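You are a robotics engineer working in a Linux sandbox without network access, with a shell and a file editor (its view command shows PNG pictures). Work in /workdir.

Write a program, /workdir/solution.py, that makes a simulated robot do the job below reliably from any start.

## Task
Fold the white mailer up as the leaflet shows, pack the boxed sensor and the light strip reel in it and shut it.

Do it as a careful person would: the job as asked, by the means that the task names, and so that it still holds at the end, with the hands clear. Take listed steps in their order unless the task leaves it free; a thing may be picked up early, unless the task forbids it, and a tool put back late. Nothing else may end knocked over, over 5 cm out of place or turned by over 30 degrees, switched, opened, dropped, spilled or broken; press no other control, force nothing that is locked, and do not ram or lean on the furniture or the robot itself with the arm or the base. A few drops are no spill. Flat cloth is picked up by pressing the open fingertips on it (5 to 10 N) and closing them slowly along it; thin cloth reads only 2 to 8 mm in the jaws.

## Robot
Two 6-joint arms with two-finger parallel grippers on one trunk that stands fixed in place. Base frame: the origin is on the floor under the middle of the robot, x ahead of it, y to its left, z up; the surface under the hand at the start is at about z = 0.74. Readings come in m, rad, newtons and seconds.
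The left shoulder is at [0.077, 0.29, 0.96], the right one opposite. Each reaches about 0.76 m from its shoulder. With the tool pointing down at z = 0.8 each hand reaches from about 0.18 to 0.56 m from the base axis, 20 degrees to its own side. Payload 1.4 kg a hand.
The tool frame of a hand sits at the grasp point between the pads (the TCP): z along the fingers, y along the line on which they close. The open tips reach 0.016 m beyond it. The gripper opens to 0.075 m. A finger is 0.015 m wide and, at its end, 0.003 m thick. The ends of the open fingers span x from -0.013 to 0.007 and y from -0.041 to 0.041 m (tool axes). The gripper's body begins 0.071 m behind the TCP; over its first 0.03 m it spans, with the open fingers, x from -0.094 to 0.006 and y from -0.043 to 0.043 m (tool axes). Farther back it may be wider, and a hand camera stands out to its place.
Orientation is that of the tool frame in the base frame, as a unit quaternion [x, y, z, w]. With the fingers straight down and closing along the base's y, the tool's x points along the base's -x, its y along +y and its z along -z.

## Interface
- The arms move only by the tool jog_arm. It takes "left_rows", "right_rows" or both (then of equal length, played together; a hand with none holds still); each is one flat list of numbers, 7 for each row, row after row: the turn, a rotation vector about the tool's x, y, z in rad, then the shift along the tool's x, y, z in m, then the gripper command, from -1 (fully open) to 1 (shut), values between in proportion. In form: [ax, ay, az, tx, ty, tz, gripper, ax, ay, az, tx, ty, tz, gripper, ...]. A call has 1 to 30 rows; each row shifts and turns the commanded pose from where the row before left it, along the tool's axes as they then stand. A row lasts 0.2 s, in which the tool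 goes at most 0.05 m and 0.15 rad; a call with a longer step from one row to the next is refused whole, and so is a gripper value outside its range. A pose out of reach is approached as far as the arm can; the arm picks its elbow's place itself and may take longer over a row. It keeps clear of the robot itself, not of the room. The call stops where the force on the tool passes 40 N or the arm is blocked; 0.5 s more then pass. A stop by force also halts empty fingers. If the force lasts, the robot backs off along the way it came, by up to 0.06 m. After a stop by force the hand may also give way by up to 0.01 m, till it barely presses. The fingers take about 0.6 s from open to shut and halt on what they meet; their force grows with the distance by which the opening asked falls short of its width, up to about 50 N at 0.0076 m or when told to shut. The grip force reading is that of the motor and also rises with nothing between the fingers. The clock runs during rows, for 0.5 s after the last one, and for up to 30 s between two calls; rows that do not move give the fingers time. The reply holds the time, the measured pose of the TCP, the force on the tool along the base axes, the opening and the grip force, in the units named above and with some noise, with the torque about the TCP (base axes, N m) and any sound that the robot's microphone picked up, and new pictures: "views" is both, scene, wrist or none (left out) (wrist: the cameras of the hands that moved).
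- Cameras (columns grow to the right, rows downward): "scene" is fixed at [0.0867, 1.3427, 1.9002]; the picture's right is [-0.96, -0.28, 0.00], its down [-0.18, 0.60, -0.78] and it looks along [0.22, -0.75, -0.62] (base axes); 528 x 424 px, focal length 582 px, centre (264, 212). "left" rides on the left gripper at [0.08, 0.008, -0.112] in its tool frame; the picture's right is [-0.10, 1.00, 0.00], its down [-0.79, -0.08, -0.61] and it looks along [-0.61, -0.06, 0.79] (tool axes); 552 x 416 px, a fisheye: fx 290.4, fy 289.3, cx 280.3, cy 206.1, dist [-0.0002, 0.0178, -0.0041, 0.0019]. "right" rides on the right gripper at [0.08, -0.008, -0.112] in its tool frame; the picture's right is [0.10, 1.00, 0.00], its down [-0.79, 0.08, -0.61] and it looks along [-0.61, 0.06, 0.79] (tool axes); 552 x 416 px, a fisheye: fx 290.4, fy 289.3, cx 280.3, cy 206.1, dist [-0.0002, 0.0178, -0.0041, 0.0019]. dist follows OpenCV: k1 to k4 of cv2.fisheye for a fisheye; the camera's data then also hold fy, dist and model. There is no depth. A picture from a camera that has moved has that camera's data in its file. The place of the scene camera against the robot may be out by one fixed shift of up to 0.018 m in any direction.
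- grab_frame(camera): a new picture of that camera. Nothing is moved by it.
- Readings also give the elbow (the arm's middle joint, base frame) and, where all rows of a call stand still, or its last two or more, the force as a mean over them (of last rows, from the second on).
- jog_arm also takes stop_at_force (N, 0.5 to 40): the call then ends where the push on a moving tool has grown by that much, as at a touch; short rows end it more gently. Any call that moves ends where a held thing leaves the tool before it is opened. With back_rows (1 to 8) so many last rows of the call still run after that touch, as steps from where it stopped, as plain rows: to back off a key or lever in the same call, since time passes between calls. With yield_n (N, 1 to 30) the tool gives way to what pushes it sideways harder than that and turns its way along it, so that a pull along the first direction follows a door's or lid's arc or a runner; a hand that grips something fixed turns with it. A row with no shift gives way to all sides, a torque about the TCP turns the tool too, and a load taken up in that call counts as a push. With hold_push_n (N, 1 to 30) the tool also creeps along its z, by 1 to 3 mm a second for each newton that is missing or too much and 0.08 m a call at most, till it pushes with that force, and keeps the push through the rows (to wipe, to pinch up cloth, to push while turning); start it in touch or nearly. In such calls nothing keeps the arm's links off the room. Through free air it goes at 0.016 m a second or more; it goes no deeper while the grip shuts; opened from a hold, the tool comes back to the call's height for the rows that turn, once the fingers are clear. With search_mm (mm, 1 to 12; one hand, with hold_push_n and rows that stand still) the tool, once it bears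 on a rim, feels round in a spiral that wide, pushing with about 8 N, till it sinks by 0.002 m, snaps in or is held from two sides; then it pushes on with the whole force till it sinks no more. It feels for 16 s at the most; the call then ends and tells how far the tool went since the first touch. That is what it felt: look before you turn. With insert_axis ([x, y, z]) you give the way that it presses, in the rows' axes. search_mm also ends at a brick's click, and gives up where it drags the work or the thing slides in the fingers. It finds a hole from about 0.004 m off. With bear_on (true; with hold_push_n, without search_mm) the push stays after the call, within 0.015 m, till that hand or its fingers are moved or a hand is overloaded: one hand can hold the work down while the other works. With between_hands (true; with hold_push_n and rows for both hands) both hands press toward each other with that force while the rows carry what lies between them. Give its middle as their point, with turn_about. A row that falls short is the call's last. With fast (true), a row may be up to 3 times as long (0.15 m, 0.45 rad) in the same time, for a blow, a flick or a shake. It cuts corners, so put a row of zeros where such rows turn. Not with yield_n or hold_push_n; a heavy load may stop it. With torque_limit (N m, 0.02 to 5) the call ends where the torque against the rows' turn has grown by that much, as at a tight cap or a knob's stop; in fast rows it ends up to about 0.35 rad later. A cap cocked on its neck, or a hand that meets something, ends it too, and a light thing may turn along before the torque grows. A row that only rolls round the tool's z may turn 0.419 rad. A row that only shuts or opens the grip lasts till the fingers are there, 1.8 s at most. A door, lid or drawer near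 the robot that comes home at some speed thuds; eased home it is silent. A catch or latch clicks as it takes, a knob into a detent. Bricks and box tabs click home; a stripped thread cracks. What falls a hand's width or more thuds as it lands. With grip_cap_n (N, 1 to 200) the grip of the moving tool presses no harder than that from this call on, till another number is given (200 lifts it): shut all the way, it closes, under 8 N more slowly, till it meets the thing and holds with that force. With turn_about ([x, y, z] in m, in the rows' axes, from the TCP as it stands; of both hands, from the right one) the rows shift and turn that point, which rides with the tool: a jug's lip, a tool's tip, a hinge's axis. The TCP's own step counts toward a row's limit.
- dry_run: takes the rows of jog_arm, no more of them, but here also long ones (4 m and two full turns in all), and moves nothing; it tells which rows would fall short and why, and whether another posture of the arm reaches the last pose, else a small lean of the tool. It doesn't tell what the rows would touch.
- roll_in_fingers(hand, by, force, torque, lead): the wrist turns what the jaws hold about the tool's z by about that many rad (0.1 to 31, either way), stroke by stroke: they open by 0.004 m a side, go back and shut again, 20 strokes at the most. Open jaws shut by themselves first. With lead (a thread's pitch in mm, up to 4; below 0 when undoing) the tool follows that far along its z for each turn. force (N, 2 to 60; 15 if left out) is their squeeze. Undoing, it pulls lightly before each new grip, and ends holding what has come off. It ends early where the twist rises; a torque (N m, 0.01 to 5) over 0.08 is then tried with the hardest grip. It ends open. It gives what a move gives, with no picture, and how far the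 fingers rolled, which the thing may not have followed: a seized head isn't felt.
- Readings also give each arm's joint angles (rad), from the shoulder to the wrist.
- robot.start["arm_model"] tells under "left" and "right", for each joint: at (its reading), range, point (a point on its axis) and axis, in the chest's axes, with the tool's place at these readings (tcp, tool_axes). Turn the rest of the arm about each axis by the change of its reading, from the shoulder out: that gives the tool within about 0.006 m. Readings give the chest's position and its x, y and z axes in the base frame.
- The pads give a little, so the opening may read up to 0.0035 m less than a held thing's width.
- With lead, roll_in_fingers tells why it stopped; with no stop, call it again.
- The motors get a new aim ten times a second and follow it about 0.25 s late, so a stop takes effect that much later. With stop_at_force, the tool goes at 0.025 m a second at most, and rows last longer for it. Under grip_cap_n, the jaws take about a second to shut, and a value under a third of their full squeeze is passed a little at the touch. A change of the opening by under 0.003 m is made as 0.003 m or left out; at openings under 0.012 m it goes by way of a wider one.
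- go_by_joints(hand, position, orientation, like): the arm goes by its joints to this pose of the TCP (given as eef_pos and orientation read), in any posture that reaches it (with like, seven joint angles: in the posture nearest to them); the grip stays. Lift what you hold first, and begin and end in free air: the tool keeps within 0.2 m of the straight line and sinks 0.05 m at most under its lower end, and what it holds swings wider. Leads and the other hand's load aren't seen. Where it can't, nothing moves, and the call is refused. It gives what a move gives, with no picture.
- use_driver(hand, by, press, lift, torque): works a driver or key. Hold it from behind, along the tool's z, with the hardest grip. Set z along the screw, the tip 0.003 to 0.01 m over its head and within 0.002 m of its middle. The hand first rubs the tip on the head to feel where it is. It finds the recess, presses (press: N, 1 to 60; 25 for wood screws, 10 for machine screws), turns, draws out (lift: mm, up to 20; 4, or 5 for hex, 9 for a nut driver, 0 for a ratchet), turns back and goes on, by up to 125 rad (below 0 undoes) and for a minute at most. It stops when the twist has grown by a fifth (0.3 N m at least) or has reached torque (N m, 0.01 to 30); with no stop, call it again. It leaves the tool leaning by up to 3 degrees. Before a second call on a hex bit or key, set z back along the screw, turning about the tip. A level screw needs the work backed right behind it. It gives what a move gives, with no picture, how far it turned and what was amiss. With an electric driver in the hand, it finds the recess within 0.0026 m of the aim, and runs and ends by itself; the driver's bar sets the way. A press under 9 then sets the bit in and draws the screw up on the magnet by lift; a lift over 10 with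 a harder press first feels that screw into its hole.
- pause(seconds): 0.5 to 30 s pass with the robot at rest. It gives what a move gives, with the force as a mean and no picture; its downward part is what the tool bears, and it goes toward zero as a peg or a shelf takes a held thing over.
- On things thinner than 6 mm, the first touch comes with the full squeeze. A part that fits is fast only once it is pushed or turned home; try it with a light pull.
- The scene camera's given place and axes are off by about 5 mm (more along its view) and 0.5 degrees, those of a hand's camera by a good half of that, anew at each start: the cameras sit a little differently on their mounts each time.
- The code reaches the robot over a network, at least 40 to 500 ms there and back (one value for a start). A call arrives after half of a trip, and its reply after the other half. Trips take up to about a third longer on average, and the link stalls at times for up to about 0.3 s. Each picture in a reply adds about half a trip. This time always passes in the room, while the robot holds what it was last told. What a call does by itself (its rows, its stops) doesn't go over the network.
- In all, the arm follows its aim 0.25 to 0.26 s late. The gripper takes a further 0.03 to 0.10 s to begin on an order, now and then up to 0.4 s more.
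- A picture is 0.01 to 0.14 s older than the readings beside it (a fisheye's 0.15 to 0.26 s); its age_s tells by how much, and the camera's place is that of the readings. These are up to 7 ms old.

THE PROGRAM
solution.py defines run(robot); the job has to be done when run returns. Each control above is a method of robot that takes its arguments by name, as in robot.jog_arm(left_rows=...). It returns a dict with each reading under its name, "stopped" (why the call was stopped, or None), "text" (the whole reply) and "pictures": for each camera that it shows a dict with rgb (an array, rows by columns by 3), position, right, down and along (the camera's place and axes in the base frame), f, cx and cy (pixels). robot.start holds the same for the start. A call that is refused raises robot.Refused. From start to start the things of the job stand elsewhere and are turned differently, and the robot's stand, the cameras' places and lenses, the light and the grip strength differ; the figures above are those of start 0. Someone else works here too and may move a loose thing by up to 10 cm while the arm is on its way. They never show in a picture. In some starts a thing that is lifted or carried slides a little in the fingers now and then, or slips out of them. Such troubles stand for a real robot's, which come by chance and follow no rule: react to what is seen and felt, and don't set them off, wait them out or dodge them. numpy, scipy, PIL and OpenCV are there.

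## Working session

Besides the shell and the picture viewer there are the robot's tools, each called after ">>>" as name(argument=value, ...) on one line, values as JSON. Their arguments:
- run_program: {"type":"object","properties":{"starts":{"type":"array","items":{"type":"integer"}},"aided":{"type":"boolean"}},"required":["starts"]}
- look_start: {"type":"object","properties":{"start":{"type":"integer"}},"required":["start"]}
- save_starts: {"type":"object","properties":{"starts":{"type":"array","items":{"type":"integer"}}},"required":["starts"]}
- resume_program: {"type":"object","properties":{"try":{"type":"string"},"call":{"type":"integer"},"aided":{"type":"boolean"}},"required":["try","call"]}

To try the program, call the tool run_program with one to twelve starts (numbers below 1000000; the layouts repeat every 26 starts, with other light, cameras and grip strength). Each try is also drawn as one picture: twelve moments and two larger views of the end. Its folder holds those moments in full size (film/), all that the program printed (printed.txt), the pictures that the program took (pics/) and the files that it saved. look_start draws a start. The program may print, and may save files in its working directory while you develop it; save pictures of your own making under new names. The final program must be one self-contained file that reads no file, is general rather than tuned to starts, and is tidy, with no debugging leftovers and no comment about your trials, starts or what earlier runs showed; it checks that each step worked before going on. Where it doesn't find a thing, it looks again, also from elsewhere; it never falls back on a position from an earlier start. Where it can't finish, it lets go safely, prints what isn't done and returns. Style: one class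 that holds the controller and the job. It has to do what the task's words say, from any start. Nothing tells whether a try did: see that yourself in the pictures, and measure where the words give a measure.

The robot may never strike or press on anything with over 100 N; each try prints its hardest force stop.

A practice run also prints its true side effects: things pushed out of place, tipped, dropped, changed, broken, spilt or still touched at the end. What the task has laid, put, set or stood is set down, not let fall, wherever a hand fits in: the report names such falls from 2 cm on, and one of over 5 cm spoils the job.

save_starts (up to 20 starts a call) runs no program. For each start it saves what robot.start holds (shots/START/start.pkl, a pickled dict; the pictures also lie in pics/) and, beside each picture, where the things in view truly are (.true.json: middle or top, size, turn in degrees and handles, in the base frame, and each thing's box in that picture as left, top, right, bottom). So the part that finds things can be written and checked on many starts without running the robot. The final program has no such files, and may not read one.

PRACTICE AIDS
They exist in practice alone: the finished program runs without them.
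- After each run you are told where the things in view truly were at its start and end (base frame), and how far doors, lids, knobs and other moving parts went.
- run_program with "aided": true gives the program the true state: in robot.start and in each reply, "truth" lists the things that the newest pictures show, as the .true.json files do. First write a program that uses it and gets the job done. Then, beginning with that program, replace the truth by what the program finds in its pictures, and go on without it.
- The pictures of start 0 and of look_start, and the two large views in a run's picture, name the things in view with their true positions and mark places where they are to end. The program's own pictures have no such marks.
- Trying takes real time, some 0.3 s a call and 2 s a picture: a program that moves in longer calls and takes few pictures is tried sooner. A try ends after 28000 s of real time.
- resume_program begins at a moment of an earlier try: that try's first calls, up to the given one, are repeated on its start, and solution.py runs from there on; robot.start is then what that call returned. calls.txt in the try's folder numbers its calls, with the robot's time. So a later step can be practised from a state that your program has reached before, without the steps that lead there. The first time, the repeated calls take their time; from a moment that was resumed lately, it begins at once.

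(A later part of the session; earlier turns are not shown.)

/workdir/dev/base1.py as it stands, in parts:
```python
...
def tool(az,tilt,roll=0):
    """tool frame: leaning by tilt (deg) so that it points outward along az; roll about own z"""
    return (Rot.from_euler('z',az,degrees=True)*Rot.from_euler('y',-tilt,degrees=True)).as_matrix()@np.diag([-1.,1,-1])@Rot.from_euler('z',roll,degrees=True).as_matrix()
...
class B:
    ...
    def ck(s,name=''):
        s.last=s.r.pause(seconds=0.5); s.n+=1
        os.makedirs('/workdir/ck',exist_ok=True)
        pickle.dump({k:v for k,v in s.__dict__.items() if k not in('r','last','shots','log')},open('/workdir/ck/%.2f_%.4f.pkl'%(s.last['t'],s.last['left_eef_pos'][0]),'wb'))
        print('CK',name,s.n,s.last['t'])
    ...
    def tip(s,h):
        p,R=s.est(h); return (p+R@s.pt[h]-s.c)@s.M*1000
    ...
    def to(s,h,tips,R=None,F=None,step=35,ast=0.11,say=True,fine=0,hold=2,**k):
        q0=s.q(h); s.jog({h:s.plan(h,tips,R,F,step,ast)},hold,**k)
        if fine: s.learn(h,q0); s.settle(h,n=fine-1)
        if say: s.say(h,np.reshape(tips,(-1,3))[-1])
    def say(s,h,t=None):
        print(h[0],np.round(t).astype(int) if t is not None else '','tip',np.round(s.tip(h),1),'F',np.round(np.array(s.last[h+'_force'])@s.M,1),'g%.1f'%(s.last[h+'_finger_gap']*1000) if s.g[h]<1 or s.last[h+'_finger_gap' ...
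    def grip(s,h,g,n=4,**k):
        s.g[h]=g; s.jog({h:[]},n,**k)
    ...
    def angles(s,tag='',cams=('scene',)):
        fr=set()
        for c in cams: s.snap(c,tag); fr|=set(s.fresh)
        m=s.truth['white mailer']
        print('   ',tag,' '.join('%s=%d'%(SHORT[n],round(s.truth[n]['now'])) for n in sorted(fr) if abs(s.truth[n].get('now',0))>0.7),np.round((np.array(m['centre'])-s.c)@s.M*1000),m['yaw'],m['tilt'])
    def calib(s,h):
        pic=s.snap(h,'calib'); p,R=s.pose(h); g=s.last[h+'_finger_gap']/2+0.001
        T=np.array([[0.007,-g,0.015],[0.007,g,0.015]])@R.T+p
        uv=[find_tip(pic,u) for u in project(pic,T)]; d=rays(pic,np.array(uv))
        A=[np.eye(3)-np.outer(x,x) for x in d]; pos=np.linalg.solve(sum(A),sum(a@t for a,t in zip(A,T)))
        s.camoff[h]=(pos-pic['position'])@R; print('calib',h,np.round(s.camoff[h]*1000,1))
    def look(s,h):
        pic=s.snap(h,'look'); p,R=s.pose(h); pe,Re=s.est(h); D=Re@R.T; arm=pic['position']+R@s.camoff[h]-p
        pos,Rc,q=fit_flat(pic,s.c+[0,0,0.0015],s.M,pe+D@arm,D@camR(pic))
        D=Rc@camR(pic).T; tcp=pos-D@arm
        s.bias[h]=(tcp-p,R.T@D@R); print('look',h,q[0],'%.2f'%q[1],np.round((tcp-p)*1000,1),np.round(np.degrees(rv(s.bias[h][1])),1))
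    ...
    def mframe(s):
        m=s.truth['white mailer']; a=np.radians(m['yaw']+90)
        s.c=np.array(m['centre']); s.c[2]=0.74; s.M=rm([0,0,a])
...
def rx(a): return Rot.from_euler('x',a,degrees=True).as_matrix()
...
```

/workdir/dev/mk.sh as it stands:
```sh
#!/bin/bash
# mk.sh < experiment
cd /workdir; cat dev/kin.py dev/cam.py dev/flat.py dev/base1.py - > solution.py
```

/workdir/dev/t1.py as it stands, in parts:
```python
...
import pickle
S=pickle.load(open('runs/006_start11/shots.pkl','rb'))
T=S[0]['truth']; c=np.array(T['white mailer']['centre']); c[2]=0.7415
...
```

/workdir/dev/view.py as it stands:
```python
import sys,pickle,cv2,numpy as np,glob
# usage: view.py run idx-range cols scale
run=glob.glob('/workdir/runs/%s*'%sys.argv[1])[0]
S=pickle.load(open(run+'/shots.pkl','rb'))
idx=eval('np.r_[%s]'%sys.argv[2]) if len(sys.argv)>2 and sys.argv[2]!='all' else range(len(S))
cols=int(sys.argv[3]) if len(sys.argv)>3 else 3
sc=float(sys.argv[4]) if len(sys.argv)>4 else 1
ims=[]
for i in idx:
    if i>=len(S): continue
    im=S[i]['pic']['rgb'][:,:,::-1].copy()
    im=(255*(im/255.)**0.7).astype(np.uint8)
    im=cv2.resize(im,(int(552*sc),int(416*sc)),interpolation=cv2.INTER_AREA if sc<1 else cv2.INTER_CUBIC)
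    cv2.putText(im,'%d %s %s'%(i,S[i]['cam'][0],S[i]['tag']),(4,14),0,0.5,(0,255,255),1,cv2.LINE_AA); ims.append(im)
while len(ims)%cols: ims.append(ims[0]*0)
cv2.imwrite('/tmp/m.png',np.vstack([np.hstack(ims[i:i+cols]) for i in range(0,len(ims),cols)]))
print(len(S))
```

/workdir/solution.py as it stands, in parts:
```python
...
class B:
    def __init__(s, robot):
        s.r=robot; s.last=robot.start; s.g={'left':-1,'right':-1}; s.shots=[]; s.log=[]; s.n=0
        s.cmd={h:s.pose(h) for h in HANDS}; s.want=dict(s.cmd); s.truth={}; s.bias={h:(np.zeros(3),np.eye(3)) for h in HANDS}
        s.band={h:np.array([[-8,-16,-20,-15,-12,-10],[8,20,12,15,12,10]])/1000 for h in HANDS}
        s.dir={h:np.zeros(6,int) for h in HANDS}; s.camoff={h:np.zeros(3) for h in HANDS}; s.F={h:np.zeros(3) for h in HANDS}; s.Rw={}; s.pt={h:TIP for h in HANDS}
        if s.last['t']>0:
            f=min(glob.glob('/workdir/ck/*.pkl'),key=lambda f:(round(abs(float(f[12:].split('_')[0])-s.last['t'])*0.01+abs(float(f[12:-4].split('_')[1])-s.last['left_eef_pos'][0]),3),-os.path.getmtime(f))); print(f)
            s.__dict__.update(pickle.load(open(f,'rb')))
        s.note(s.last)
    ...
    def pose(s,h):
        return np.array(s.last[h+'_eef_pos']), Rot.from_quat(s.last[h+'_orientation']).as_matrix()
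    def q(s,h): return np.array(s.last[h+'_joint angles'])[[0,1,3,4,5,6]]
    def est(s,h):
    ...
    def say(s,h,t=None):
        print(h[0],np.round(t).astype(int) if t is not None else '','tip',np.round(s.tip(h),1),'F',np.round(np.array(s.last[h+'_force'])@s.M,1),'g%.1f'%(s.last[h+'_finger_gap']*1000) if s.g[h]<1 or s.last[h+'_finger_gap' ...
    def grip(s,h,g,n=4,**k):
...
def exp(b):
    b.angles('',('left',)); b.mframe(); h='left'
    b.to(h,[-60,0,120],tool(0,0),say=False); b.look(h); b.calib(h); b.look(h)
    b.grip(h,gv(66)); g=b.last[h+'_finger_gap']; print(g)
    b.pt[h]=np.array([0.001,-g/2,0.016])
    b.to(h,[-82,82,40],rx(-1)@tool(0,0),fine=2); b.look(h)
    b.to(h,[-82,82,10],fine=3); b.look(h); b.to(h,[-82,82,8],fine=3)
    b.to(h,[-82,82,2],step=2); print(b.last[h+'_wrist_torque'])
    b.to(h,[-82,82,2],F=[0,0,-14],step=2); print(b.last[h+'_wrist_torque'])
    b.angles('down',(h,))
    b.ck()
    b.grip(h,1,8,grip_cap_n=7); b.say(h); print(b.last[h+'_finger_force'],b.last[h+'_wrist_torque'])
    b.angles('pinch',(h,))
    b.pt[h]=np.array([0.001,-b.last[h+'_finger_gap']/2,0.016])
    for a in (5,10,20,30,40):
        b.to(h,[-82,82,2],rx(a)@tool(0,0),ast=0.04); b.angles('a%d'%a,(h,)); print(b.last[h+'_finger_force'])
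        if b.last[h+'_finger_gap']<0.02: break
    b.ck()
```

```bash
cd /workdir; pip list 2>/dev/null | head -30; cat > dev/mock.py <<'E'
"""kinematic stand-in: catches crashes and reach problems of an experiment before a real try"""
import pickle,json,sys,os,io,contextlib,numpy as np,glob
from scipy.spatial.transform import Rotation as Rot
os.chdir('/tmp')
G={}; exec(compile(open('/workdir/solution.py').read(),'solution.py','exec'),G)
arg=sys.argv[1] if len(sys.argv)>1 else '0'
class Robot:
    class Refused(Exception): pass
    def __init__(s):
        n=arg.split(':')[0]
        s.start=pickle.load(open('/workdir/shots/%s/start.pkl'%n,'rb')); tr={}
        for c in ('scene','left','right'):
            for t in json.load(open('/workdir/shots/%s/pics/000_%s.true.json'%(n,c)))['things']: tr[t['name']]=t
        s.start['truth']=list(tr.values()); s.s=dict(s.start); s.s['text']=''
        if ':' in arg:
            f=glob.glob('/workdir/ck/%s*'%arg.split(':')[1])[0]; d=pickle.load(open(f,'rb'))
            s.s['t']=float(f[12:].split('_')[0]); s.start['t']=s.s['t']
            for h in ('left','right'):
                p,R=d['want'][h]; s.put(h,p,R)
            s.s['left_eef_pos'][0]=float(f[12:-4].split('_')[1]); s.start=dict(s.s)
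    def put(s,h,p,R):
        s.s[h+'_eef_pos']=list(p); s.s[h+'_orientation']=list(Rot.from_matrix(R).as_quat()); q=G['ik'](h,p,R)[0]; s.s[h+'_joint angles']=list(np.insert(q,2,0))
    def jog_arm(s,**k):
        for h in ('left','right'):
            if h+'_rows' in k:
                r=np.reshape(k[h+'_rows'],(-1,7)); assert len(r)<=30 and abs(r[:,6]).max()<=1
                s.put(h,*s.b.want[h]); s.s[h+'_finger_gap']=max(0.03*(r[-1,6]>0.99 and 'grip_cap_n' in k),(1-r[-1,6])*0.0375)
        s.s['t']+=0.5+0.2*len(r); return dict(s.s)
    def pause(s,seconds): return dict(s.s)
    def grab_frame(s,camera): return dict(s.s)
r=Robot(); B=G['B']; B.look=lambda s,h,*a,**k:None; B.calib=lambda s,h:None; B.ck=lambda s,n='':None; B.learn=lambda *a:None
buf=io.StringIO()
try:
    with contextlib.redirect_stdout(buf):
        b=B(r); r.b=b; G['exp'](b)
finally:
    print('\n'.join(l for l in buf.getvalue().split('\n') if 'IK!' in l or 'COL' in l)[:1500]); print('mock t=%.0f'%r.s['t'])
E
sed -i "s/    b.angles('',('left',)); b.mframe(); h='left'/    b.snap('left'); b.mframe(); h='left'/" solution.py; python3 dev/mock.py 0
```

```text
mock t=14
```

>>> run_program(starts=[0], aided=true)

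```text
start 0: the program ran to its end; ended at 39 s after 26 calls; force stops 0; side effects: kit mailer front is still touched; picture: runs/019_start0/film.png
truly, at the start (base frame, m): white mailer middle [0.457, 0.024, 0.741], turned -88.0 degrees; boxed sensor middle [0.363, 0.357, 0.749], turned 161.0 degrees; white mailer inside top [0.461, 0.024, 0.743], turned -88.0 degrees; light strip reel middle [0.363, -0.216, 0.748], turned 54.0 degrees; white mailer left front ear middle [0.366, 0.135, 0.741], turned to -0.0 degrees (shut 90.0, open 0.0); white mailer front wall middle [0.369, 0.02, 0.741], turned to 0.0 degrees (shut 90.0, open 0.0); white mailer left outer wall middle [0.452, 0.148, 0.741], turned to -0.0 degrees (shut 90.0, open 0.0); white mailer left wall top middle [0.451, 0.183, 0.741], turned to 0.0 degrees (shut 90.0, open 0.0); white mailer left inner wall middle [0.449, 0.218, 0.741], turned to 0.0 degrees (shut 90.0, open 0.0); white mailer left back ear middle [0.539, 0.142, 0.741], turned to 0.0 degrees (shut 90.0, open 0.0); white mailer right front ear middle [0.375, -0.095, 0.741], turned to -0.0 degrees (shut 90.0, open 0.0); white mailer back wall middle [0.545, 0.027, 0.741], turned to -0.0 degrees (shut 90.0, open 0.0); white mailer right outer wall middle [0.462, -0.101, 0.741], turned to -0.0 degrees (shut 90.0, open 0.0); white mailer right wall top middle [0.463, -0.136, 0.741], turned to 0.0 degrees (shut 90.0, open 0.0); white mailer left lid wing middle [0.628, 0.136, 0.741], turned to 0.0 degrees (shut 90.0, open 0.0); white mailer right back ear middle [0.548, -0.088, 0.741], turned to 0.0 degrees (shut 90.0, open 0.0)
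truly, at the end (base frame, m): white mailer middle [0.456, 0.032, 0.742], turned -89.0 degrees; boxed sensor middle [0.363, 0.357, 0.749], turned 161.0 degrees; white mailer inside top [0.46, 0.032, 0.743], turned -89.0 degrees; light strip reel middle [0.363, -0.216, 0.748], turned 54.0 degrees; white mailer left front ear middle [0.368, 0.146, 0.742], turned to 0.1 degrees (shut 90.0, open 0.0); white mailer front wall middle [0.368, 0.031, 0.742], turned to -0.0 degrees (shut 90.0, open 0.0); white mailer left outer wall middle [0.455, 0.157, 0.742], turned to 0.0 degrees (shut 90.0, open 0.0); white mailer left wall top middle [0.454, 0.192, 0.742], turned to 0.0 degrees (shut 90.0, open 0.0); white mailer left inner wall middle [0.454, 0.226, 0.742], turned to 0.0 degrees (shut 90.0, open 0.0); white mailer left back ear middle [0.541, 0.148, 0.742], turned to 0.0 degrees (shut 90.0, open 0.0); white mailer back wall middle [0.544, 0.033, 0.742], turned to -0.0 degrees (shut 90.0, open 0.0); white mailer right front ear middle [0.37, -0.084, 0.742], turned to 0.0 degrees (shut 90.0, open 0.0); white mailer right outer wall middle [0.457, -0.093, 0.742], turned to -0.0 degrees (shut 90.0, open 0.0); white mailer left lid wing middle [0.63, 0.139, 0.742], turned to 0.0 degrees (shut 90.0, open 0.0); white mailer right wall top middle [0.458, -0.128, 0.742], turned to 0.0 degrees (shut 90.0, open 0.0); white mailer right back ear middle [0.544, -0.082, 0.742], turned to 0.0 degrees (shut 90.0, open 0.0)
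truly, parts that move: white mailer left front ear turns from 90 (shut) to 0 (open) degrees: -0 at the start, -0 to 7.2 on the way, 0.1 at the end; white mailer front wall turns from 90 (shut) to 0 (open) degrees: 0 at the start, 0 to 0 on the way, -0 at the end; white mailer left outer wall turns from 90 (shut) to 0 (open) degrees: -0 at the start, -0 to -0 on the way, 0 at the end; white mailer left wall top turns from 90 (shut) to 0 (open) degrees: 0 at the start, 0 to 0 on the way, 0 at the end; white mailer left inner wall turns from 90 (shut) to 0 (open) degrees: 0 at the start, 0 to 0 on the way, 0 at the end; white mailer left back ear turns from 90 (shut) to 0 (open) degrees: 0 at the start, 0 to 0 on the way, 0 at the end; white mailer right front ear turns from 90 (shut) to 0 (open) degrees: -0 at the start, -0 to -0 on the way, 0 at the end; white mailer back wall turns from 90 (shut) to 0 (open) degrees: -0 at the start, -0 to -0 on the way, -0 at the end
look left 276 0.21 [0.4 9.6 2. ] [-2.9 -0.1  1.2]
calib left [ 3.3  3.5 -1. ]
look left 277 0.21 [4.1 5.9 1.3] [-2.9 -0.2  1.2]
0.0661
l [-82  82  40] tip [-82.1  80.8  41.3] F [-0.2  1.  -1.9] g66.1
look left 247 0.29 [3.5 5.1 0.9] [-2.7  0.5  0.9]
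l [-82  82  10] tip [-81.5  82.9   9.5] F [ 1.7 -0.6 -2. ] g66.1
look left 189 0.32 [1.6 3.1 1.4] [-2.5  0.9  1.3]
l [-82  82   8] tip [-81.2  81.2   8.2] F [-0.7 -0.7  1.5] g66.1
l [-82  82   2] tip [-81.2  81.1   4.4] F [-0.5  0.8  1.6] g66.1
[0.03, 0.04, 0.04]
l [-82  82   2] tip [-81.3  82.8   1.8] F [ 0.   0.5 16.3] g66.1
[-0.49, 0.06, 0.02]
    down  [0. 0. 2.] -88.0 0
CK  17 21.7
l  tip [-81.6  80.6   2.3] F [ 0.   0.7 17.4] g59.9
4.6 [-0.41, 0.05, 0.05]
    pinch  [0. 0. 2.] -88.0 0
l [-82  82   2] tip [-82.6  81.7   1.6] F [-1.2  1.5 14.1] g56.9
    a5 Lfe=7 [-0. -1.  2.] -88.0 0
4.4
l [-82  82   2] tip [-81.7  78.8   0.1] F [-1.1  0.2 15.1] g43.0
    a10  [0. 1. 2.] -88.0 0
0.0
l [-82  82   2] tip [-80.2  70.6  -8.1] F [-1.6  0.1 10.6] 
    a20  [-1.  8.  2.] -89.0 0
38.4
CK  26 39.1
```

```bash
cd /workdir; python3 dev/view.py 019 6:10 2 1
```

```text
11
```

View /tmp/m.png

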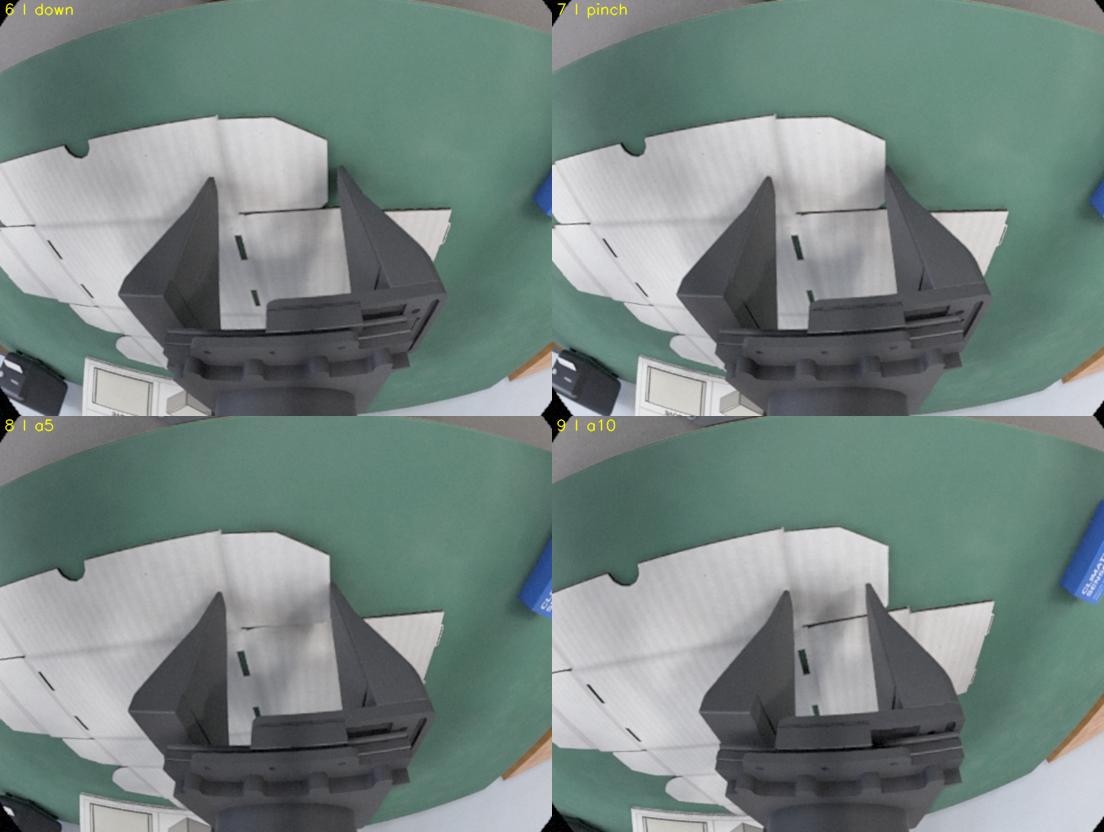

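```bash
cd /workdir; dev/mk.sh <<'E'
def gv(mm): return 1-2*mm/75.
def exp(b):
    h='left'
    for a in (-2,-3,-4,-5,-4):
        b.to(h,[-82,82,2],rx(a)@tool(0,0)); print(a,b.last[h+'_wrist_torque'])
    b.angles('down',(h,))
    b.grip(h,1,8,grip_cap_n=7); b.say(h); print(b.last[h+'_finger_force'],b.last[h+'_wrist_torque'])
    b.angles('pinch',(h,))
    b.pt[h]=np.array([0.001,-b.last[h+'_finger_gap']/2,0.016])
    for a in (-2,0,2,5,10,15,20,30,40):
        b.to(h,[-82,82,2],rx(a)@tool(0,0),ast=0.04); b.angles('a%d'%a,(h,)); print(b.last[h+'_finger_force'],b.last[h+'_wrist_torque'])
        if b.last[h+'_finger_gap']<0.045: break
    b.ck()
E
python3 dev/mock.py 0:21.7
```

```text
mock t=30
```

>>> resume_program(try="019_start0", call=17, aided=true)

```text
start 0: the program ran to its end; ended at 54 s after 21 calls; force stops 0; side effects: kit mailer left front ear is still touched; picture: runs/020_start0/film.png
truly, at the start (base frame, m): white mailer middle [0.457, 0.024, 0.741], turned -88.0 degrees; boxed sensor middle [0.363, 0.357, 0.749], turned 161.0 degrees; white mailer inside top [0.461, 0.024, 0.743], turned -88.0 degrees; light strip reel middle [0.363, -0.216, 0.748], turned 54.0 degrees; white mailer left front ear middle [0.366, 0.135, 0.741], turned to -0.0 degrees (shut 90.0, open 0.0); white mailer front wall middle [0.369, 0.02, 0.741], turned to 0.0 degrees (shut 90.0, open 0.0); white mailer left outer wall middle [0.452, 0.148, 0.741], turned to -0.0 degrees (shut 90.0, open 0.0); white mailer left wall top middle [0.451, 0.183, 0.741], turned to 0.0 degrees (shut 90.0, open 0.0); white mailer left inner wall middle [0.449, 0.218, 0.741], turned to 0.0 degrees (shut 90.0, open 0.0); white mailer left back ear middle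 [0.539, 0.142, 0.741], turned to 0.0 degrees (shut 90.0, open 0.0); white mailer right front ear middle [0.375, -0.095, 0.741], turned to -0.0 degrees (shut 90.0, open 0.0); white mailer back wall middle [0.545, 0.027, 0.741], turned to -0.0 degrees (shut 90.0, open 0.0); white mailer right outer wall middle [0.462, -0.101, 0.741], turned to -0.0 degrees (shut 90.0, open 0.0); white mailer right wall top middle [0.463, -0.136, 0.741], turned to 0.0 degrees (shut 90.0, open 0.0); white mailer left lid wing middle [0.628, 0.136, 0.741], turned to 0.0 degrees (shut 90.0, open 0.0); white mailer right back ear middle [0.548, -0.088, 0.741], turned to 0.0 degrees (shut 90.0, open 0.0)
truly, at the end (base frame, m): white mailer middle [0.455, 0.032, 0.742], turned -90.0 degrees; boxed sensor middle [0.363, 0.357, 0.749], turned 161.0 degrees; white mailer inside top [0.459, 0.032, 0.743], turned -90.0 degrees; light strip reel middle [0.363, -0.216, 0.748], turned 54.0 degrees; white mailer left front ear middle [0.368, 0.146, 0.741], turned to 0.0 degrees (shut 90.0, open 0.0); white mailer left outer wall middle [0.454, 0.157, 0.742], turned to 0.0 degrees (shut 90.0, open 0.0); white mailer front wall middle [0.367, 0.031, 0.742], turned to -0.0 degrees (shut 90.0, open 0.0); white mailer left wall top middle [0.454, 0.192, 0.742], turned to 0.0 degrees (shut 90.0, open 0.0); white mailer left inner wall middle [0.454, 0.226, 0.742], turned to -0.0 degrees (shut 90.0, open 0.0); white mailer left back ear middle [0.541, 0.147, 0.742], turned to 0.0 degrees (shut 90.0, open 0.0); white mailer back wall middle [0.543, 0.033, 0.742], turned to -0.0 degrees (shut 90.0, open 0.0); white mailer right front ear middle [0.369, -0.084, 0.742], turned to 0.0 degrees (shut 90.0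, open 0.0); white mailer right outer wall middle [0.456, -0.093, 0.742], turned to -0.0 degrees (shut 90.0, open 0.0); white mailer left lid wing middle [0.629, 0.138, 0.742], turned to 0.0 degrees (shut 90.0, open 0.0); white mailer right wall top middle [0.456, -0.128, 0.742], turned to 0.0 degrees (shut 90.0, open 0.0); white mailer right back ear middle [0.543, -0.082, 0.742], turned to 0.0 degrees (shut 90.0, open 0.0)
truly, parts that move: white mailer left front ear turns from 90 (shut) to 0 (open) degrees: -0 at the start, -0 to 14.7 on the way, 0 at the end; white mailer front wall turns from 90 (shut) to 0 (open) degrees: 0 at the start, 0 to 0 on the way, -0 at the end; white mailer left outer wall turns from 90 (shut) to 0 (open) degrees: -0 at the start, -0 to -0 on the way, 0 at the end; white mailer left wall top turns from 90 (shut) to 0 (open) degrees: 0 at the start, 0 to 0 on the way, 0 at the end; white mailer left inner wall turns from 90 (shut) to 0 (open) degrees: 0 at the start, 0 to 0 on the way, -0 at the end; white mailer left back ear turns from 90 (shut) to 0 (open) degrees: 0 at the start, 0 to 0 on the way, 0 at the end; white mailer right front ear turns from 90 (shut) to 0 (open) degrees: -0 at the start, -0 to -0 on the way, 0 at the end; white mailer back wall turns from 90 (shut) to 0 (open) degrees: -0 at the start, -0 to -0 on the way, -0 at the end
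/workdir/ck/21.70_0.3710.pkl
l [-82  82   2] tip [-81.   82.7   2.7] F [ 2.9 -1.3 12.9] g66.1
-2 [-0.43, 0.04, 0.04]
l [-82  82   2] tip [-80.9  83.1   2.8] F [ 1.2 -3.6 14. ] g65.9
-3 [0.36, 0.17, 0.02]
l [-82  82   2] tip [-80.8  83.4   2.9] F [ 1.4 -4.5 14.3] g65.5
-4 [0.51, 0.17, 0.0]
l [-82  82   2] tip [-80.8  83.5   3.3] F [ 1.5 -4.8 16.4] g65.5
-5 [0.58, 0.19, 0.02]
l [-82  82   2] tip [-81.1  83.4   2.5] F [-0.8 -2.6 15.3] g65.5
-4 [0.45, 0.1, -0.01]
    down  [0. 0. 2.] -88.0 0
l  tip [-81.1  84.6   2.6] F [-1.2  0.9 16. ] g55.6
8.4 [-0.41, 0.0, -0.01]
    pinch  [0. 2. 2.] -88.0 0
l [-82  82   2] tip [-82.2  87.7   2.1] F [-0.1  1.8 16.2] g55.6
    a-2 Lfe=1 [0. 2. 2.] -88.0 0
7.4 [-0.48, 0.07, -0.03]
l [-82  82   2] tip [-82.5  87.5   1.9] F [-0.2  1.1 15.2] g55.6
    a0 Lfe=4 [0. 2. 2.] -88.0 0
7.2 [-0.46, 0.03, 0.0]
l [-82  82   2] tip [-82.3  87.3   1.8] F [-2.2  2.6 15. ] g55.4
    a2 Lfe=6 [0. 2. 2.] -88.0 0
6.9 [-0.43, 0.06, 0.03]
l [-82  82   2] tip [-82.7  87.3   1.4] F [-0.5  2.5 14.4] g55.4
    a5 Lfe=9 [0. 2. 2.] -88.0 0
6.6 [-0.44, 0.03, 0.05]
l [-82  82   2] tip [-82.8  86.8   1.4] F [-1.4  1.4 14.8] g55.1
    a10 Lfe=15 [0. 2. 2.] -88.0 0
5.5 [-0.44, 0.02, 0.1]
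l [-82  82   2] tip [-82.1  81.9  -1.9] F [-1.2  1.4 12. ] g34.0
    a15 Lfe=3 [-1.  3.  2.] -88.0 0
0.0 [-0.17, 0.02, 0.03]
CK  38 53.7
```

```bash
cd /workdir; cat > dev/zoom.py <<'E'
import sys,pickle,cv2,numpy as np,glob
# zoom.py run idx x0,y0,x1,y1 scale cols
run=glob.glob('/workdir/runs/%s*'%sys.argv[1])[0]; S=pickle.load(open(run+'/shots.pkl','rb'))
idx=eval('np.r_[%s]'%sys.argv[2]); x0,y0,x1,y1=eval(sys.argv[3]); sc=float(sys.argv[4]); cols=int(sys.argv[5]); ims=[]
for i in idx:
    im=S[i]['pic']['rgb'][y0:y1,x0:x1,::-1]; im=(255*(im/255.)**0.7).astype(np.uint8)
    im=cv2.resize(im,None,fx=sc,fy=sc,interpolation=cv2.INTER_CUBIC)
    cv2.putText(im,'%d %s'%(i,S[i]['tag']),(4,14),0,0.5,(0,255,255),1,cv2.LINE_AA); ims.append(im)
while len(ims)%cols: ims.append(ims[0]*0)
cv2.imwrite('/tmp/m.png',np.vstack([np.hstack(ims[i:i+cols]) for i in range(0,len(ims),cols)]))
E
python3 dev/zoom.py 020 0,1,3,4,5,6 305,145,355,195 7 3
```

```text
(no output)
```

View /tmp/m.png

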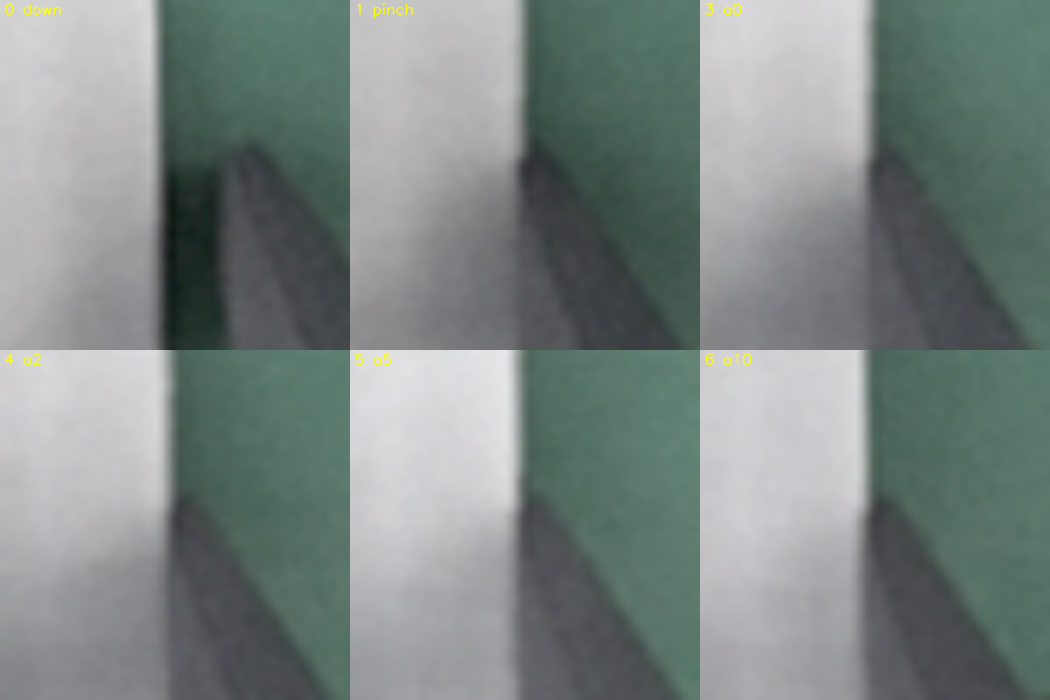

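```bash
cd /workdir; cat >> dev/base1.py <<'E'
def gv(mm): return 1-2*mm/75.
E
dev/mk.sh <<'E'
def exp(b):
    h='left'
    for i,(cap,lean,end) in enumerate(((7,-4,35),(4,-4,35),(10,-4,35))):
        if i:
            b.to(h,[-82,76,30],rx(0)@tool(0,0),F=[0,0,0],say=False); b.grip(h,gv(70)); b.angles('',(h,)); b.mframe()
            b.pt[h]=np.array([0.001,-0.035,0.016]); b.to(h,[-82,76,20],rx(-4)@tool(0,0),fine=2,say=False); b.look(h); b.to(h,[-82,76,8],fine=3,say=False)
            b.to(h,[-82,76,2],step=2,say=False);b.to(h,[-82,76,2],F=[0,0,-14],step=2,say=False)
        b.to(h,[-82,76 if i else 82,2],rx(lean)@tool(0,0)); print(b.last[h+'_wrist_torque'])
        b.grip(h,1,5,grip_cap_n=cap); b.say(h); print(b.last[h+'_finger_force'],b.last[h+'_wrist_torque'])
        b.pt[h]=np.array([0.001,-b.last[h+'_finger_gap']/2,0.016]); t=b.tip(h); t[2]=2
        b.to(h,t,rx(end)@tool(0,0),ast=0.1,hold=0); b.angles('end',(h,)); print(b.last[h+'_finger_force'],b.last[h+'_wrist_torque'])
        if b.last[h+'_finger_gap']>0.045: break
    b.ck(); b.angles('end',(h,))
E
python3 dev/mock.py 0:21.7
```

```text
mock t=52
```

>>> resume_program(try="019_start0", call=17, aided=true)

```text
start 0: the program ran to its end; ended at 65 s after 21 calls; force stops 0; side effects: kit mailer front is still touched; picture: runs/021_start0/film.png
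truly, at the start (base frame, m): white mailer middle [0.457, 0.024, 0.741], turned -88.0 degrees; boxed sensor middle [0.363, 0.357, 0.749], turned 161.0 degrees; white mailer inside top [0.461, 0.024, 0.743], turned -88.0 degrees; light strip reel middle [0.363, -0.216, 0.748], turned 54.0 degrees; white mailer left front ear middle [0.366, 0.135, 0.741], turned to -0.0 degrees (shut 90.0, open 0.0); white mailer front wall middle [0.369, 0.02, 0.741], turned to 0.0 degrees (shut 90.0, open 0.0); white mailer left outer wall middle [0.452, 0.148, 0.741], turned to -0.0 degrees (shut 90.0, open 0.0); white mailer left wall top middle [0.451, 0.183, 0.741], turned to 0.0 degrees (shut 90.0, open 0.0); white mailer left inner wall middle [0.449, 0.218, 0.741], turned to 0.0 degrees (shut 90.0, open 0.0); white mailer left back ear middle [0.539, 0.142, 0.741], turned to 0.0 degrees (shut 90.0, open 0.0); white mailer right front ear middle [0.375, -0.095, 0.741], turned to -0.0 degrees (shut 90.0, open 0.0); white mailer back wall middle [0.545, 0.027, 0.741], turned to -0.0 degrees (shut 90.0, open 0.0); white mailer right outer wall middle [0.462, -0.101, 0.741], turned to -0.0 degrees (shut 90.0, open 0.0); white mailer right wall top middle [0.463, -0.136, 0.741], turned to 0.0 degrees (shut 90.0, open 0.0); white mailer left lid wing middle [0.628, 0.136, 0.741], turned to 0.0 degrees (shut 90.0, open 0.0); white mailer right back ear middle [0.548, -0.088, 0.741], turned to 0.0 degrees (shut 90.0, open 0.0)
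truly, at the end (base frame, m): white mailer middle [0.448, 0.047, 0.742], turned -93.0 degrees; boxed sensor middle [0.363, 0.357, 0.749], turned 161.0 degrees; white mailer inside top [0.452, 0.047, 0.743], turned -93.0 degrees; light strip reel middle [0.363, -0.216, 0.748], turned 54.0 degrees; white mailer left front ear middle [0.366, 0.165, 0.745], turned to 7.5 degrees (shut 90.0, open 0.0); white mailer front wall middle [0.36, 0.051, 0.742], turned to -0.0 degrees (shut 90.0, open 0.0); white mailer left outer wall middle [0.453, 0.172, 0.742], turned to 0.0 degrees (shut 90.0, open 0.0); white mailer left wall top middle [0.455, 0.207, 0.742], turned to -0.0 degrees (shut 90.0, open 0.0); white mailer left inner wall middle [0.457, 0.241, 0.742], turned to -0.0 degrees (shut 90.0, open 0.0); white mailer left back ear middle [0.54, 0.158, 0.742], turned to 0.0 degrees (shut 90.0, open 0.0); white mailer back wall middle [0.536, 0.043, 0.742], turned to -0.0 degrees (shut 90.0, open 0.0); white mailer right front ear middle [0.356, -0.064, 0.742], turned to 0.0 degrees (shut 90.0, open 0.0); white mailer right outer wall middle [0.442, -0.078, 0.742], turned to 0.0 degrees (shut 90.0, open 0.0); white mailer right wall top middle [0.441, -0.113, 0.742], turned to 0.0 degrees (shut 90.0, open 0.0); white mailer left lid wing middle [0.627, 0.144, 0.742], turned to 0.0 degrees (shut 90.0, open 0.0); white mailer right back ear middle [0.529, -0.072, 0.742], turned to 0.0 degrees (shut 90.0, open 0.0)
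truly, parts that move: white mailer left front ear turns from 90 (shut) to 0 (open) degrees: -0 at the start, -0 to 7.5 on the way, 7.5 at the end; white mailer front wall turns from 90 (shut) to 0 (open) degrees: 0 at the start, 0 to 0 on the way, -0 at the end; white mailer left outer wall turns from 90 (shut) to 0 (open) degrees: -0 at the start, -0 to -0 on the way, 0 at the end; white mailer left wall top turns from 90 (shut) to 0 (open) degrees: 0 at the start, 0 to 0 on the way, -0 at the end; white mailer left inner wall turns from 90 (shut) to 0 (open) degrees: 0 at the start, 0 to 0 on the way, -0 at the end; white mailer left back ear turns from 90 (shut) to 0 (open) degrees: 0 at the start, 0 to 0 on the way, 0 at the end; white mailer right front ear turns from 90 (shut) to 0 (open) degrees: -0 at the start, -0 to -0 on the way, 0 at the end; white mailer back wall turns from 90 (shut) to 0 (open) degrees: -0 at the start, -0 to -0 on the way, -0 at the end
/workdir/ck/21.70_0.3710.pkl
l [-82  82   2] tip [-80.7  83.5   2.9] F [ 2.9 -4.7 14.2] g65.5
[0.53, 0.12, 0.03]
l  tip [-80.9  87.7   3.1] F [ 0.8 -0.9 13.6] g53.1
6.5 [-0.04, 0.1, 0.02]
l [-81  94   2] tip [-80.6  85.5  -9.2] F [-1.2 -0.2 10. ] g19.3
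    end Lfe=4 [-1.  6.  2.] -90.0 0
0.0 [-0.04, 0.08, -0.05]
     Lfe=5 [-9. 19.  2.] -91.0 0
look left 203 0.31 [1.  3.4 1.1] [-2.6  0.8  0.1]
l [-82  76   2] tip [-82.1  78.4   2. ] F [-1.5 -2.3 17.9] g69.7
[0.55, 0.04, -0.01]
l  tip [-81.9  79.6   1.4] F [-0.2 -0.5 18.8] g67.1
2.3 [0.08, 0.09, -0.06]
l [-82  81   2] tip [-84.4  74.6  -5.5] F [-2.8  1.  12.2] g49.3
    end Lfe=8 [1. 0. 2.] -92.0 0
0.1 [-0.17, 0.02, -0.08]
CK  37 63.7
    end Lfe=8 [1. 3. 2.] -92.0 0
```

```bash
cd /workdir; dev/mk.sh <<'E'
def exp(b):
    h='left'
    b.to(h,[-82,76,40],F=[0,0,0],say=False)
    for i,(yA,cap,end) in enumerate(((78,7,20),(78,7,35),(72,7,35),(70,7,35),(70,7,30))):
        b.grip(h,-1); b.pt[h]=np.array([0.001,-0.0375,0.016]); b.to(h,[-82,yA,30],rx(0)@tool(0,0),say=False);  b.angles('set',(h,)); b.mframe()
        b.to(h,[-82,yA,15],rx(-1)@tool(0,0),fine=2,say=False)
        if not i: b.look(h)
        b.to(h,[-82,yA,8],fine=2,say=False)
        b.to(h,[-82,yA,2],step=2,say=False);b.to(h,[-82,yA,2],F=[0,0,-14],step=2,say=False); print(b.last[h+'_wrist_torque'])
        b.grip(h,1,5,grip_cap_n=cap); 
        b.pt[h]=np.array([0.001,-b.last[h+'_finger_gap']/2,0.016]); b.say(h); t=b.tip(h); t[2]=2
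        for e in (end/2,end):
            b.to(h,t,rx(e)@tool(0,0),ast=0.1,hold=0); b.angles('end',(h,)); print(b.last[h+'_finger_force'],b.last[h+'_wrist_torque'])
        b.grip(h,-1); b.to(h,b.tip(h)+[0,0,25],F=[0,0,0],say=False)
    b.angles('end',(h,)); b.ck()
E
python3 dev/mock.py 0:63.7
```

```text
mock t=139
```

>>> resume_program(try="021_start0", call=37, aided=true)

```text
start 0: the program ran to its end; ended at 219 s after 83 calls; force stops 0; side effects: none; picture: runs/022_start0/film.png
truly, at the start (base frame, m): white mailer middle [0.457, 0.024, 0.741], turned -88.0 degrees; boxed sensor middle [0.363, 0.357, 0.749], turned 161.0 degrees; white mailer inside top [0.461, 0.024, 0.743], turned -88.0 degrees; light strip reel middle [0.363, -0.216, 0.748], turned 54.0 degrees; white mailer left front ear middle [0.366, 0.135, 0.741], turned to -0.0 degrees (shut 90.0, open 0.0); white mailer front wall middle [0.369, 0.02, 0.741], turned to 0.0 degrees (shut 90.0, open 0.0); white mailer left outer wall middle [0.452, 0.148, 0.741], turned to -0.0 degrees (shut 90.0, open 0.0); white mailer left wall top middle [0.451, 0.183, 0.741], turned to 0.0 degrees (shut 90.0, open 0.0); white mailer left inner wall middle [0.449, 0.218, 0.741], turned to 0.0 degrees (shut 90.0, open 0.0); white mailer left back ear middle [0.539, 0.142, 0.741], turned to 0.0 degrees (shut 90.0, open 0.0); white mailer right front ear middle [0.375, -0.095, 0.741], turned to -0.0 degrees (shut 90.0, open 0.0); white mailer back wall middle [0.545, 0.027, 0.741], turned to -0.0 degrees (shut 90.0, open 0.0); white mailer right outer wall middle [0.462, -0.101, 0.741], turned to -0.0 degrees (shut 90.0, open 0.0); white mailer right wall top middle [0.463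, -0.136, 0.741], turned to 0.0 degrees (shut 90.0, open 0.0); white mailer left lid wing middle [0.628, 0.136, 0.741], turned to 0.0 degrees (shut 90.0, open 0.0); white mailer right back ear middle [0.548, -0.088, 0.741], turned to 0.0 degrees (shut 90.0, open 0.0)
truly, at the end (base frame, m): white mailer middle [0.449, 0.048, 0.742], turned -94.0 degrees; boxed sensor middle [0.363, 0.357, 0.749], turned 161.0 degrees; white mailer inside top [0.453, 0.048, 0.743], turned -94.0 degrees; light strip reel middle [0.363, -0.216, 0.748], turned 54.0 degrees; white mailer left front ear middle [0.371, 0.168, 0.748], turned to 14.0 degrees (shut 90.0, open 0.0); white mailer left outer wall middle [0.458, 0.173, 0.742], turned to 0.1 degrees (shut 90.0, open 0.0); white mailer left wall top middle [0.461, 0.208, 0.742], turned to 0.0 degrees (shut 90.0, open 0.0); white mailer left inner wall middle [0.464, 0.242, 0.742], turned to 0.0 degrees (shut 90.0, open 0.0); white mailer front wall middle [0.362, 0.055, 0.742], turned to -0.0 degrees (shut 90.0, open 0.0); white mailer left back ear middle [0.544, 0.156, 0.742], turned to 0.0 degrees (shut 90.0, open 0.0); white mailer back wall middle [0.537, 0.042, 0.742], turned to -0.0 degrees (shut 90.0, open 0.0); white mailer right front ear middle [0.354, -0.06, 0.742], turned to 0.1 degrees (shut 90.0, open 0.0); white mailer right outer wall middle [0.44, -0.077, 0.742], turned to 0.0 degrees (shut 90.0, open 0.0); white mailer left lid wing middle [0.631, 0.14, 0.742], turned to 0.0 degrees (shut 90.0, open 0.0); white mailer lid middle [0.623, 0.035, 0.741], turned to 0.0 degrees (shut 90.0, open 0.0); white mailer right back ear middle [0.527, -0.073, 0.742], turned to 0.0 degrees (shut 90.0, open 0.0)
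truly, parts that move: white mailer left front ear turns from 90 (shut) to 0 (open) degrees: -0 at the start, -0 to 27.6 on the way, 14 at the end; white mailer front wall turns from 90 (shut) to 0 (open) degrees: 0 at the start, 0 to 0 on the way, -0 at the end; white mailer left outer wall turns from 90 (shut) to 0 (open) degrees: -0 at the start, -0 to 0.1 on the way, 0.1 at the end; white mailer left wall top turns from 90 (shut) to 0 (open) degrees: 0 at the start, 0 to 0 on the way, 0 at the end; white mailer left inner wall turns from 90 (shut) to 0 (open) degrees: 0 at the start, 0 to 0 on the way, 0 at the end; white mailer left back ear turns from 90 (shut) to 0 (open) degrees: 0 at the start, 0 to 0 on the way, 0 at the end; white mailer right front ear turns from 90 (shut) to 0 (open) degrees: -0 at the start, -0 to 0.1 on the way, 0.1 at the end; white mailer back wall turns from 90 (shut) to 0 (open) degrees: -0 at the start, -0 to -0 on the way, -0 at the end
/workdir/ck/63.70_0.3666.pkl
    set Lfe=8 [1. 4. 2.] -93.0 0
look left 191 0.29 [2.  2.7 2. ] [-2.5  1.2  1.4]
[-0.57, 0.13, 0.02]
l  tip [-81.4  85.5   2.4] F [ 1.5 -1.4 16.7] g59.4
l [-81  86   2] tip [-82.7  82.    1.8] F [-1.4  0.9 14.7] g58.9
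    end Lfe=20 [-0.  1.  2.] -93.0 0
5.5 [-0.45, 0.09, 0.0]
l [-81  86   2] tip [-82.1  80.9  -1.2] F [-1.4 -0.7 14. ] g44.5
    end Lfe=9 [0. 0. 2.] -93.0 0
0.1 [-0.26, 0.05, 0.02]
    set Lfe=6 [0. 0. 2.] -93.0 0
[-0.54, 0.07, 0.02]
l  tip [-80.   84.3   2.2] F [ 1.1  0.2 17.2] g59.9
l [-80  84   2] tip [-81.1  81.8   0.9] F [-2.   1.5 14.1] g56.0
    end Lfe=24 [0. 0. 2.] -93.0 0
5.3 [-0.38, 0.01, 0.0]
l [-80  84   2] tip [-81.7  79.1  -4.6] F [-2.9  0.7 12.5] g43.6
    end Lfe=11 [ 0. -1.  2.] -93.0 0
0.1 [-0.14, 0.03, 0.01]
    set Lfe=11 [ 0. -1.  2.] -93.0 0
[-0.61, 0.13, 0.0]
l  tip [-83.8  74.9   2.3] F [ 2.   0.9 18.2] g68.0
l [-84  75   2] tip [-84.2  73.6   0.1] F [-1.6 -0.2 12.6] g58.9
    end Lfe=11 [ 1. -2.  2.] -93.0 0
0.1 [-0.32, 0.03, -0.01]
l [-84  75   2] tip [-82.2  65.  -14.6] F [-1.3  0.4  7.5] g9.5
    end Lfe=11 [1. 4. 2.] -94.0 0
0.1 [-0.01, 0.05, -0.05]
    set Lfe=11 [1. 4. 2.] -94.0 0
[-0.66, 0.17, 0.0]
l  tip [-82.   74.5   2.2] F [ 1.   0.1 16.7] g66.2
l [-82  75   2] tip [-81.7  74.3  -0.2] F [-0.7  1.  12. ] g55.4
    end Lfe=21 [ 0. -5.  2.] -93.0 0
2.6 [-0.32, 0.06, 0.01]
l [-82  75   2] tip [-81.2  70.3 -13. ] F [-2.5  1.3  9. ] g15.3
    end Lfe=7 [-0.  1.  2.] -95.0 0
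0.0 [0.08, 0.07, -0.05]
    set Lfe=7 [-0.  1.  2.] -95.0 0
[-0.6, 0.17, 0.03]
l  tip [-81.6  73.7   2. ] F [ 0.8  0.5 18.1] g68.4
l [-82  74   2] tip [-82.3  70.9   0.9] F [-2.3 -0.6 14.2] g64.1
    end Lfe=28 [ 0. -1.  2.] -94.0 0
5.5 [-0.42, 0.03, -0.01]
l [-82  74   2] tip [-82.3  69.7  -5. ] F [-2.2  1.  12.5] g46.6
    end Lfe=14 [ 1. -4.  2.] -94.0 0
0.0 [-0.21, 0.04, -0.01]
    end Lfe=14 [ 0. -3.  2.] -94.0 0
CK  120 218.8
```

```bash
cd /workdir; python3 -c "
import pickle
S=pickle.load(open('runs/022_start0/shots.pkl','rb'))
print([(i,s['tag'],round(s['truth']['left front ear']['now'])) for i,s in enumerate(S)])
"; python3 dev/zoom.py 022 2,5,6,11,14,15 190,100,390,240 2 3
```

```text
[(0, 'set', 8), (1, 'look', 8), (2, 'end', 20), (3, 'end', 9), (4, 'set', 6), (5, 'end', 24), (6, 'end', 11), (7, 'set', 11), (8, 'end', 11), (9, 'end', 11), (10, 'set', 11), (11, 'end', 21), (12, 'end', 7), (13, 'set', 7), (14, 'end', 28), (15, 'end', 14), (16, 'end', 14)]
```

View /tmp/m.png

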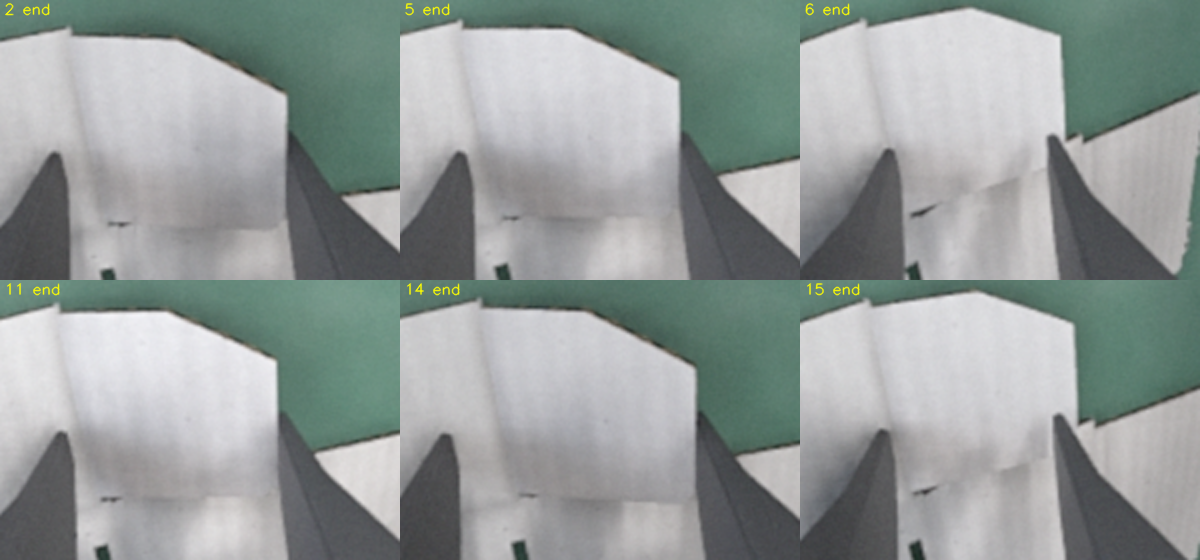

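```bash
cd /workdir; cat >> dev/base1.py <<'E'
def press(b,h,xy,R,N=15,look=True):
    b.to(h,[*xy,25],R,fine=2,say=False)
    if look: b.look(h)
    b.to(h,[*xy,9],fine=2,say=False); b.to(h,[*xy,1],step=3,say=False); b.to(h,[*xy,1],F=[0,0,-N],say=False); b.say(h); print(b.last[h+'_wrist_torque'])
E
dev/mk.sh <<'E'
def exp(b):
    b.mframe(); h='right'
    b.to('left',[0,240,80],rx(-20)@tool(0,0),say=False)
    b.to(h,[-40,-20,120],tool(0,0),say=False); b.look(h); b.calib(h); b.look(h)
    b.grip(h,1); press(b,h,(0,-30),tool(50,20),18)
    h='left'; b.pt[h]=np.array([0.001,0.0375,0.016])
    b.to(h,[0,235,25],rx(-58)@tool(0,0),fine=2,say=False); b.look(h)
    b.to(h,[0,232,6],fine=2); b.to(h,[0,232,-2],step=2); b.ck()
    for N in (3,10):
        b.to(h,[0,232,-2],F=[0,0,-N],step=2); b.angles('',(h,))
        for y in (210,190,170):
            b.to(h,[0,y,-2],step=4); b.angles('y%d'%y,(h,))
            if b.truth['left outer wall']['now']>1: return b.ck()
        b.to(h,[0,232,10],F=[0,0,0],say=False); b.to(h,[0,232,6],fine=2,say=False)
E
python3 dev/mock.py 0:218.8
```

```text
mock t=258
```

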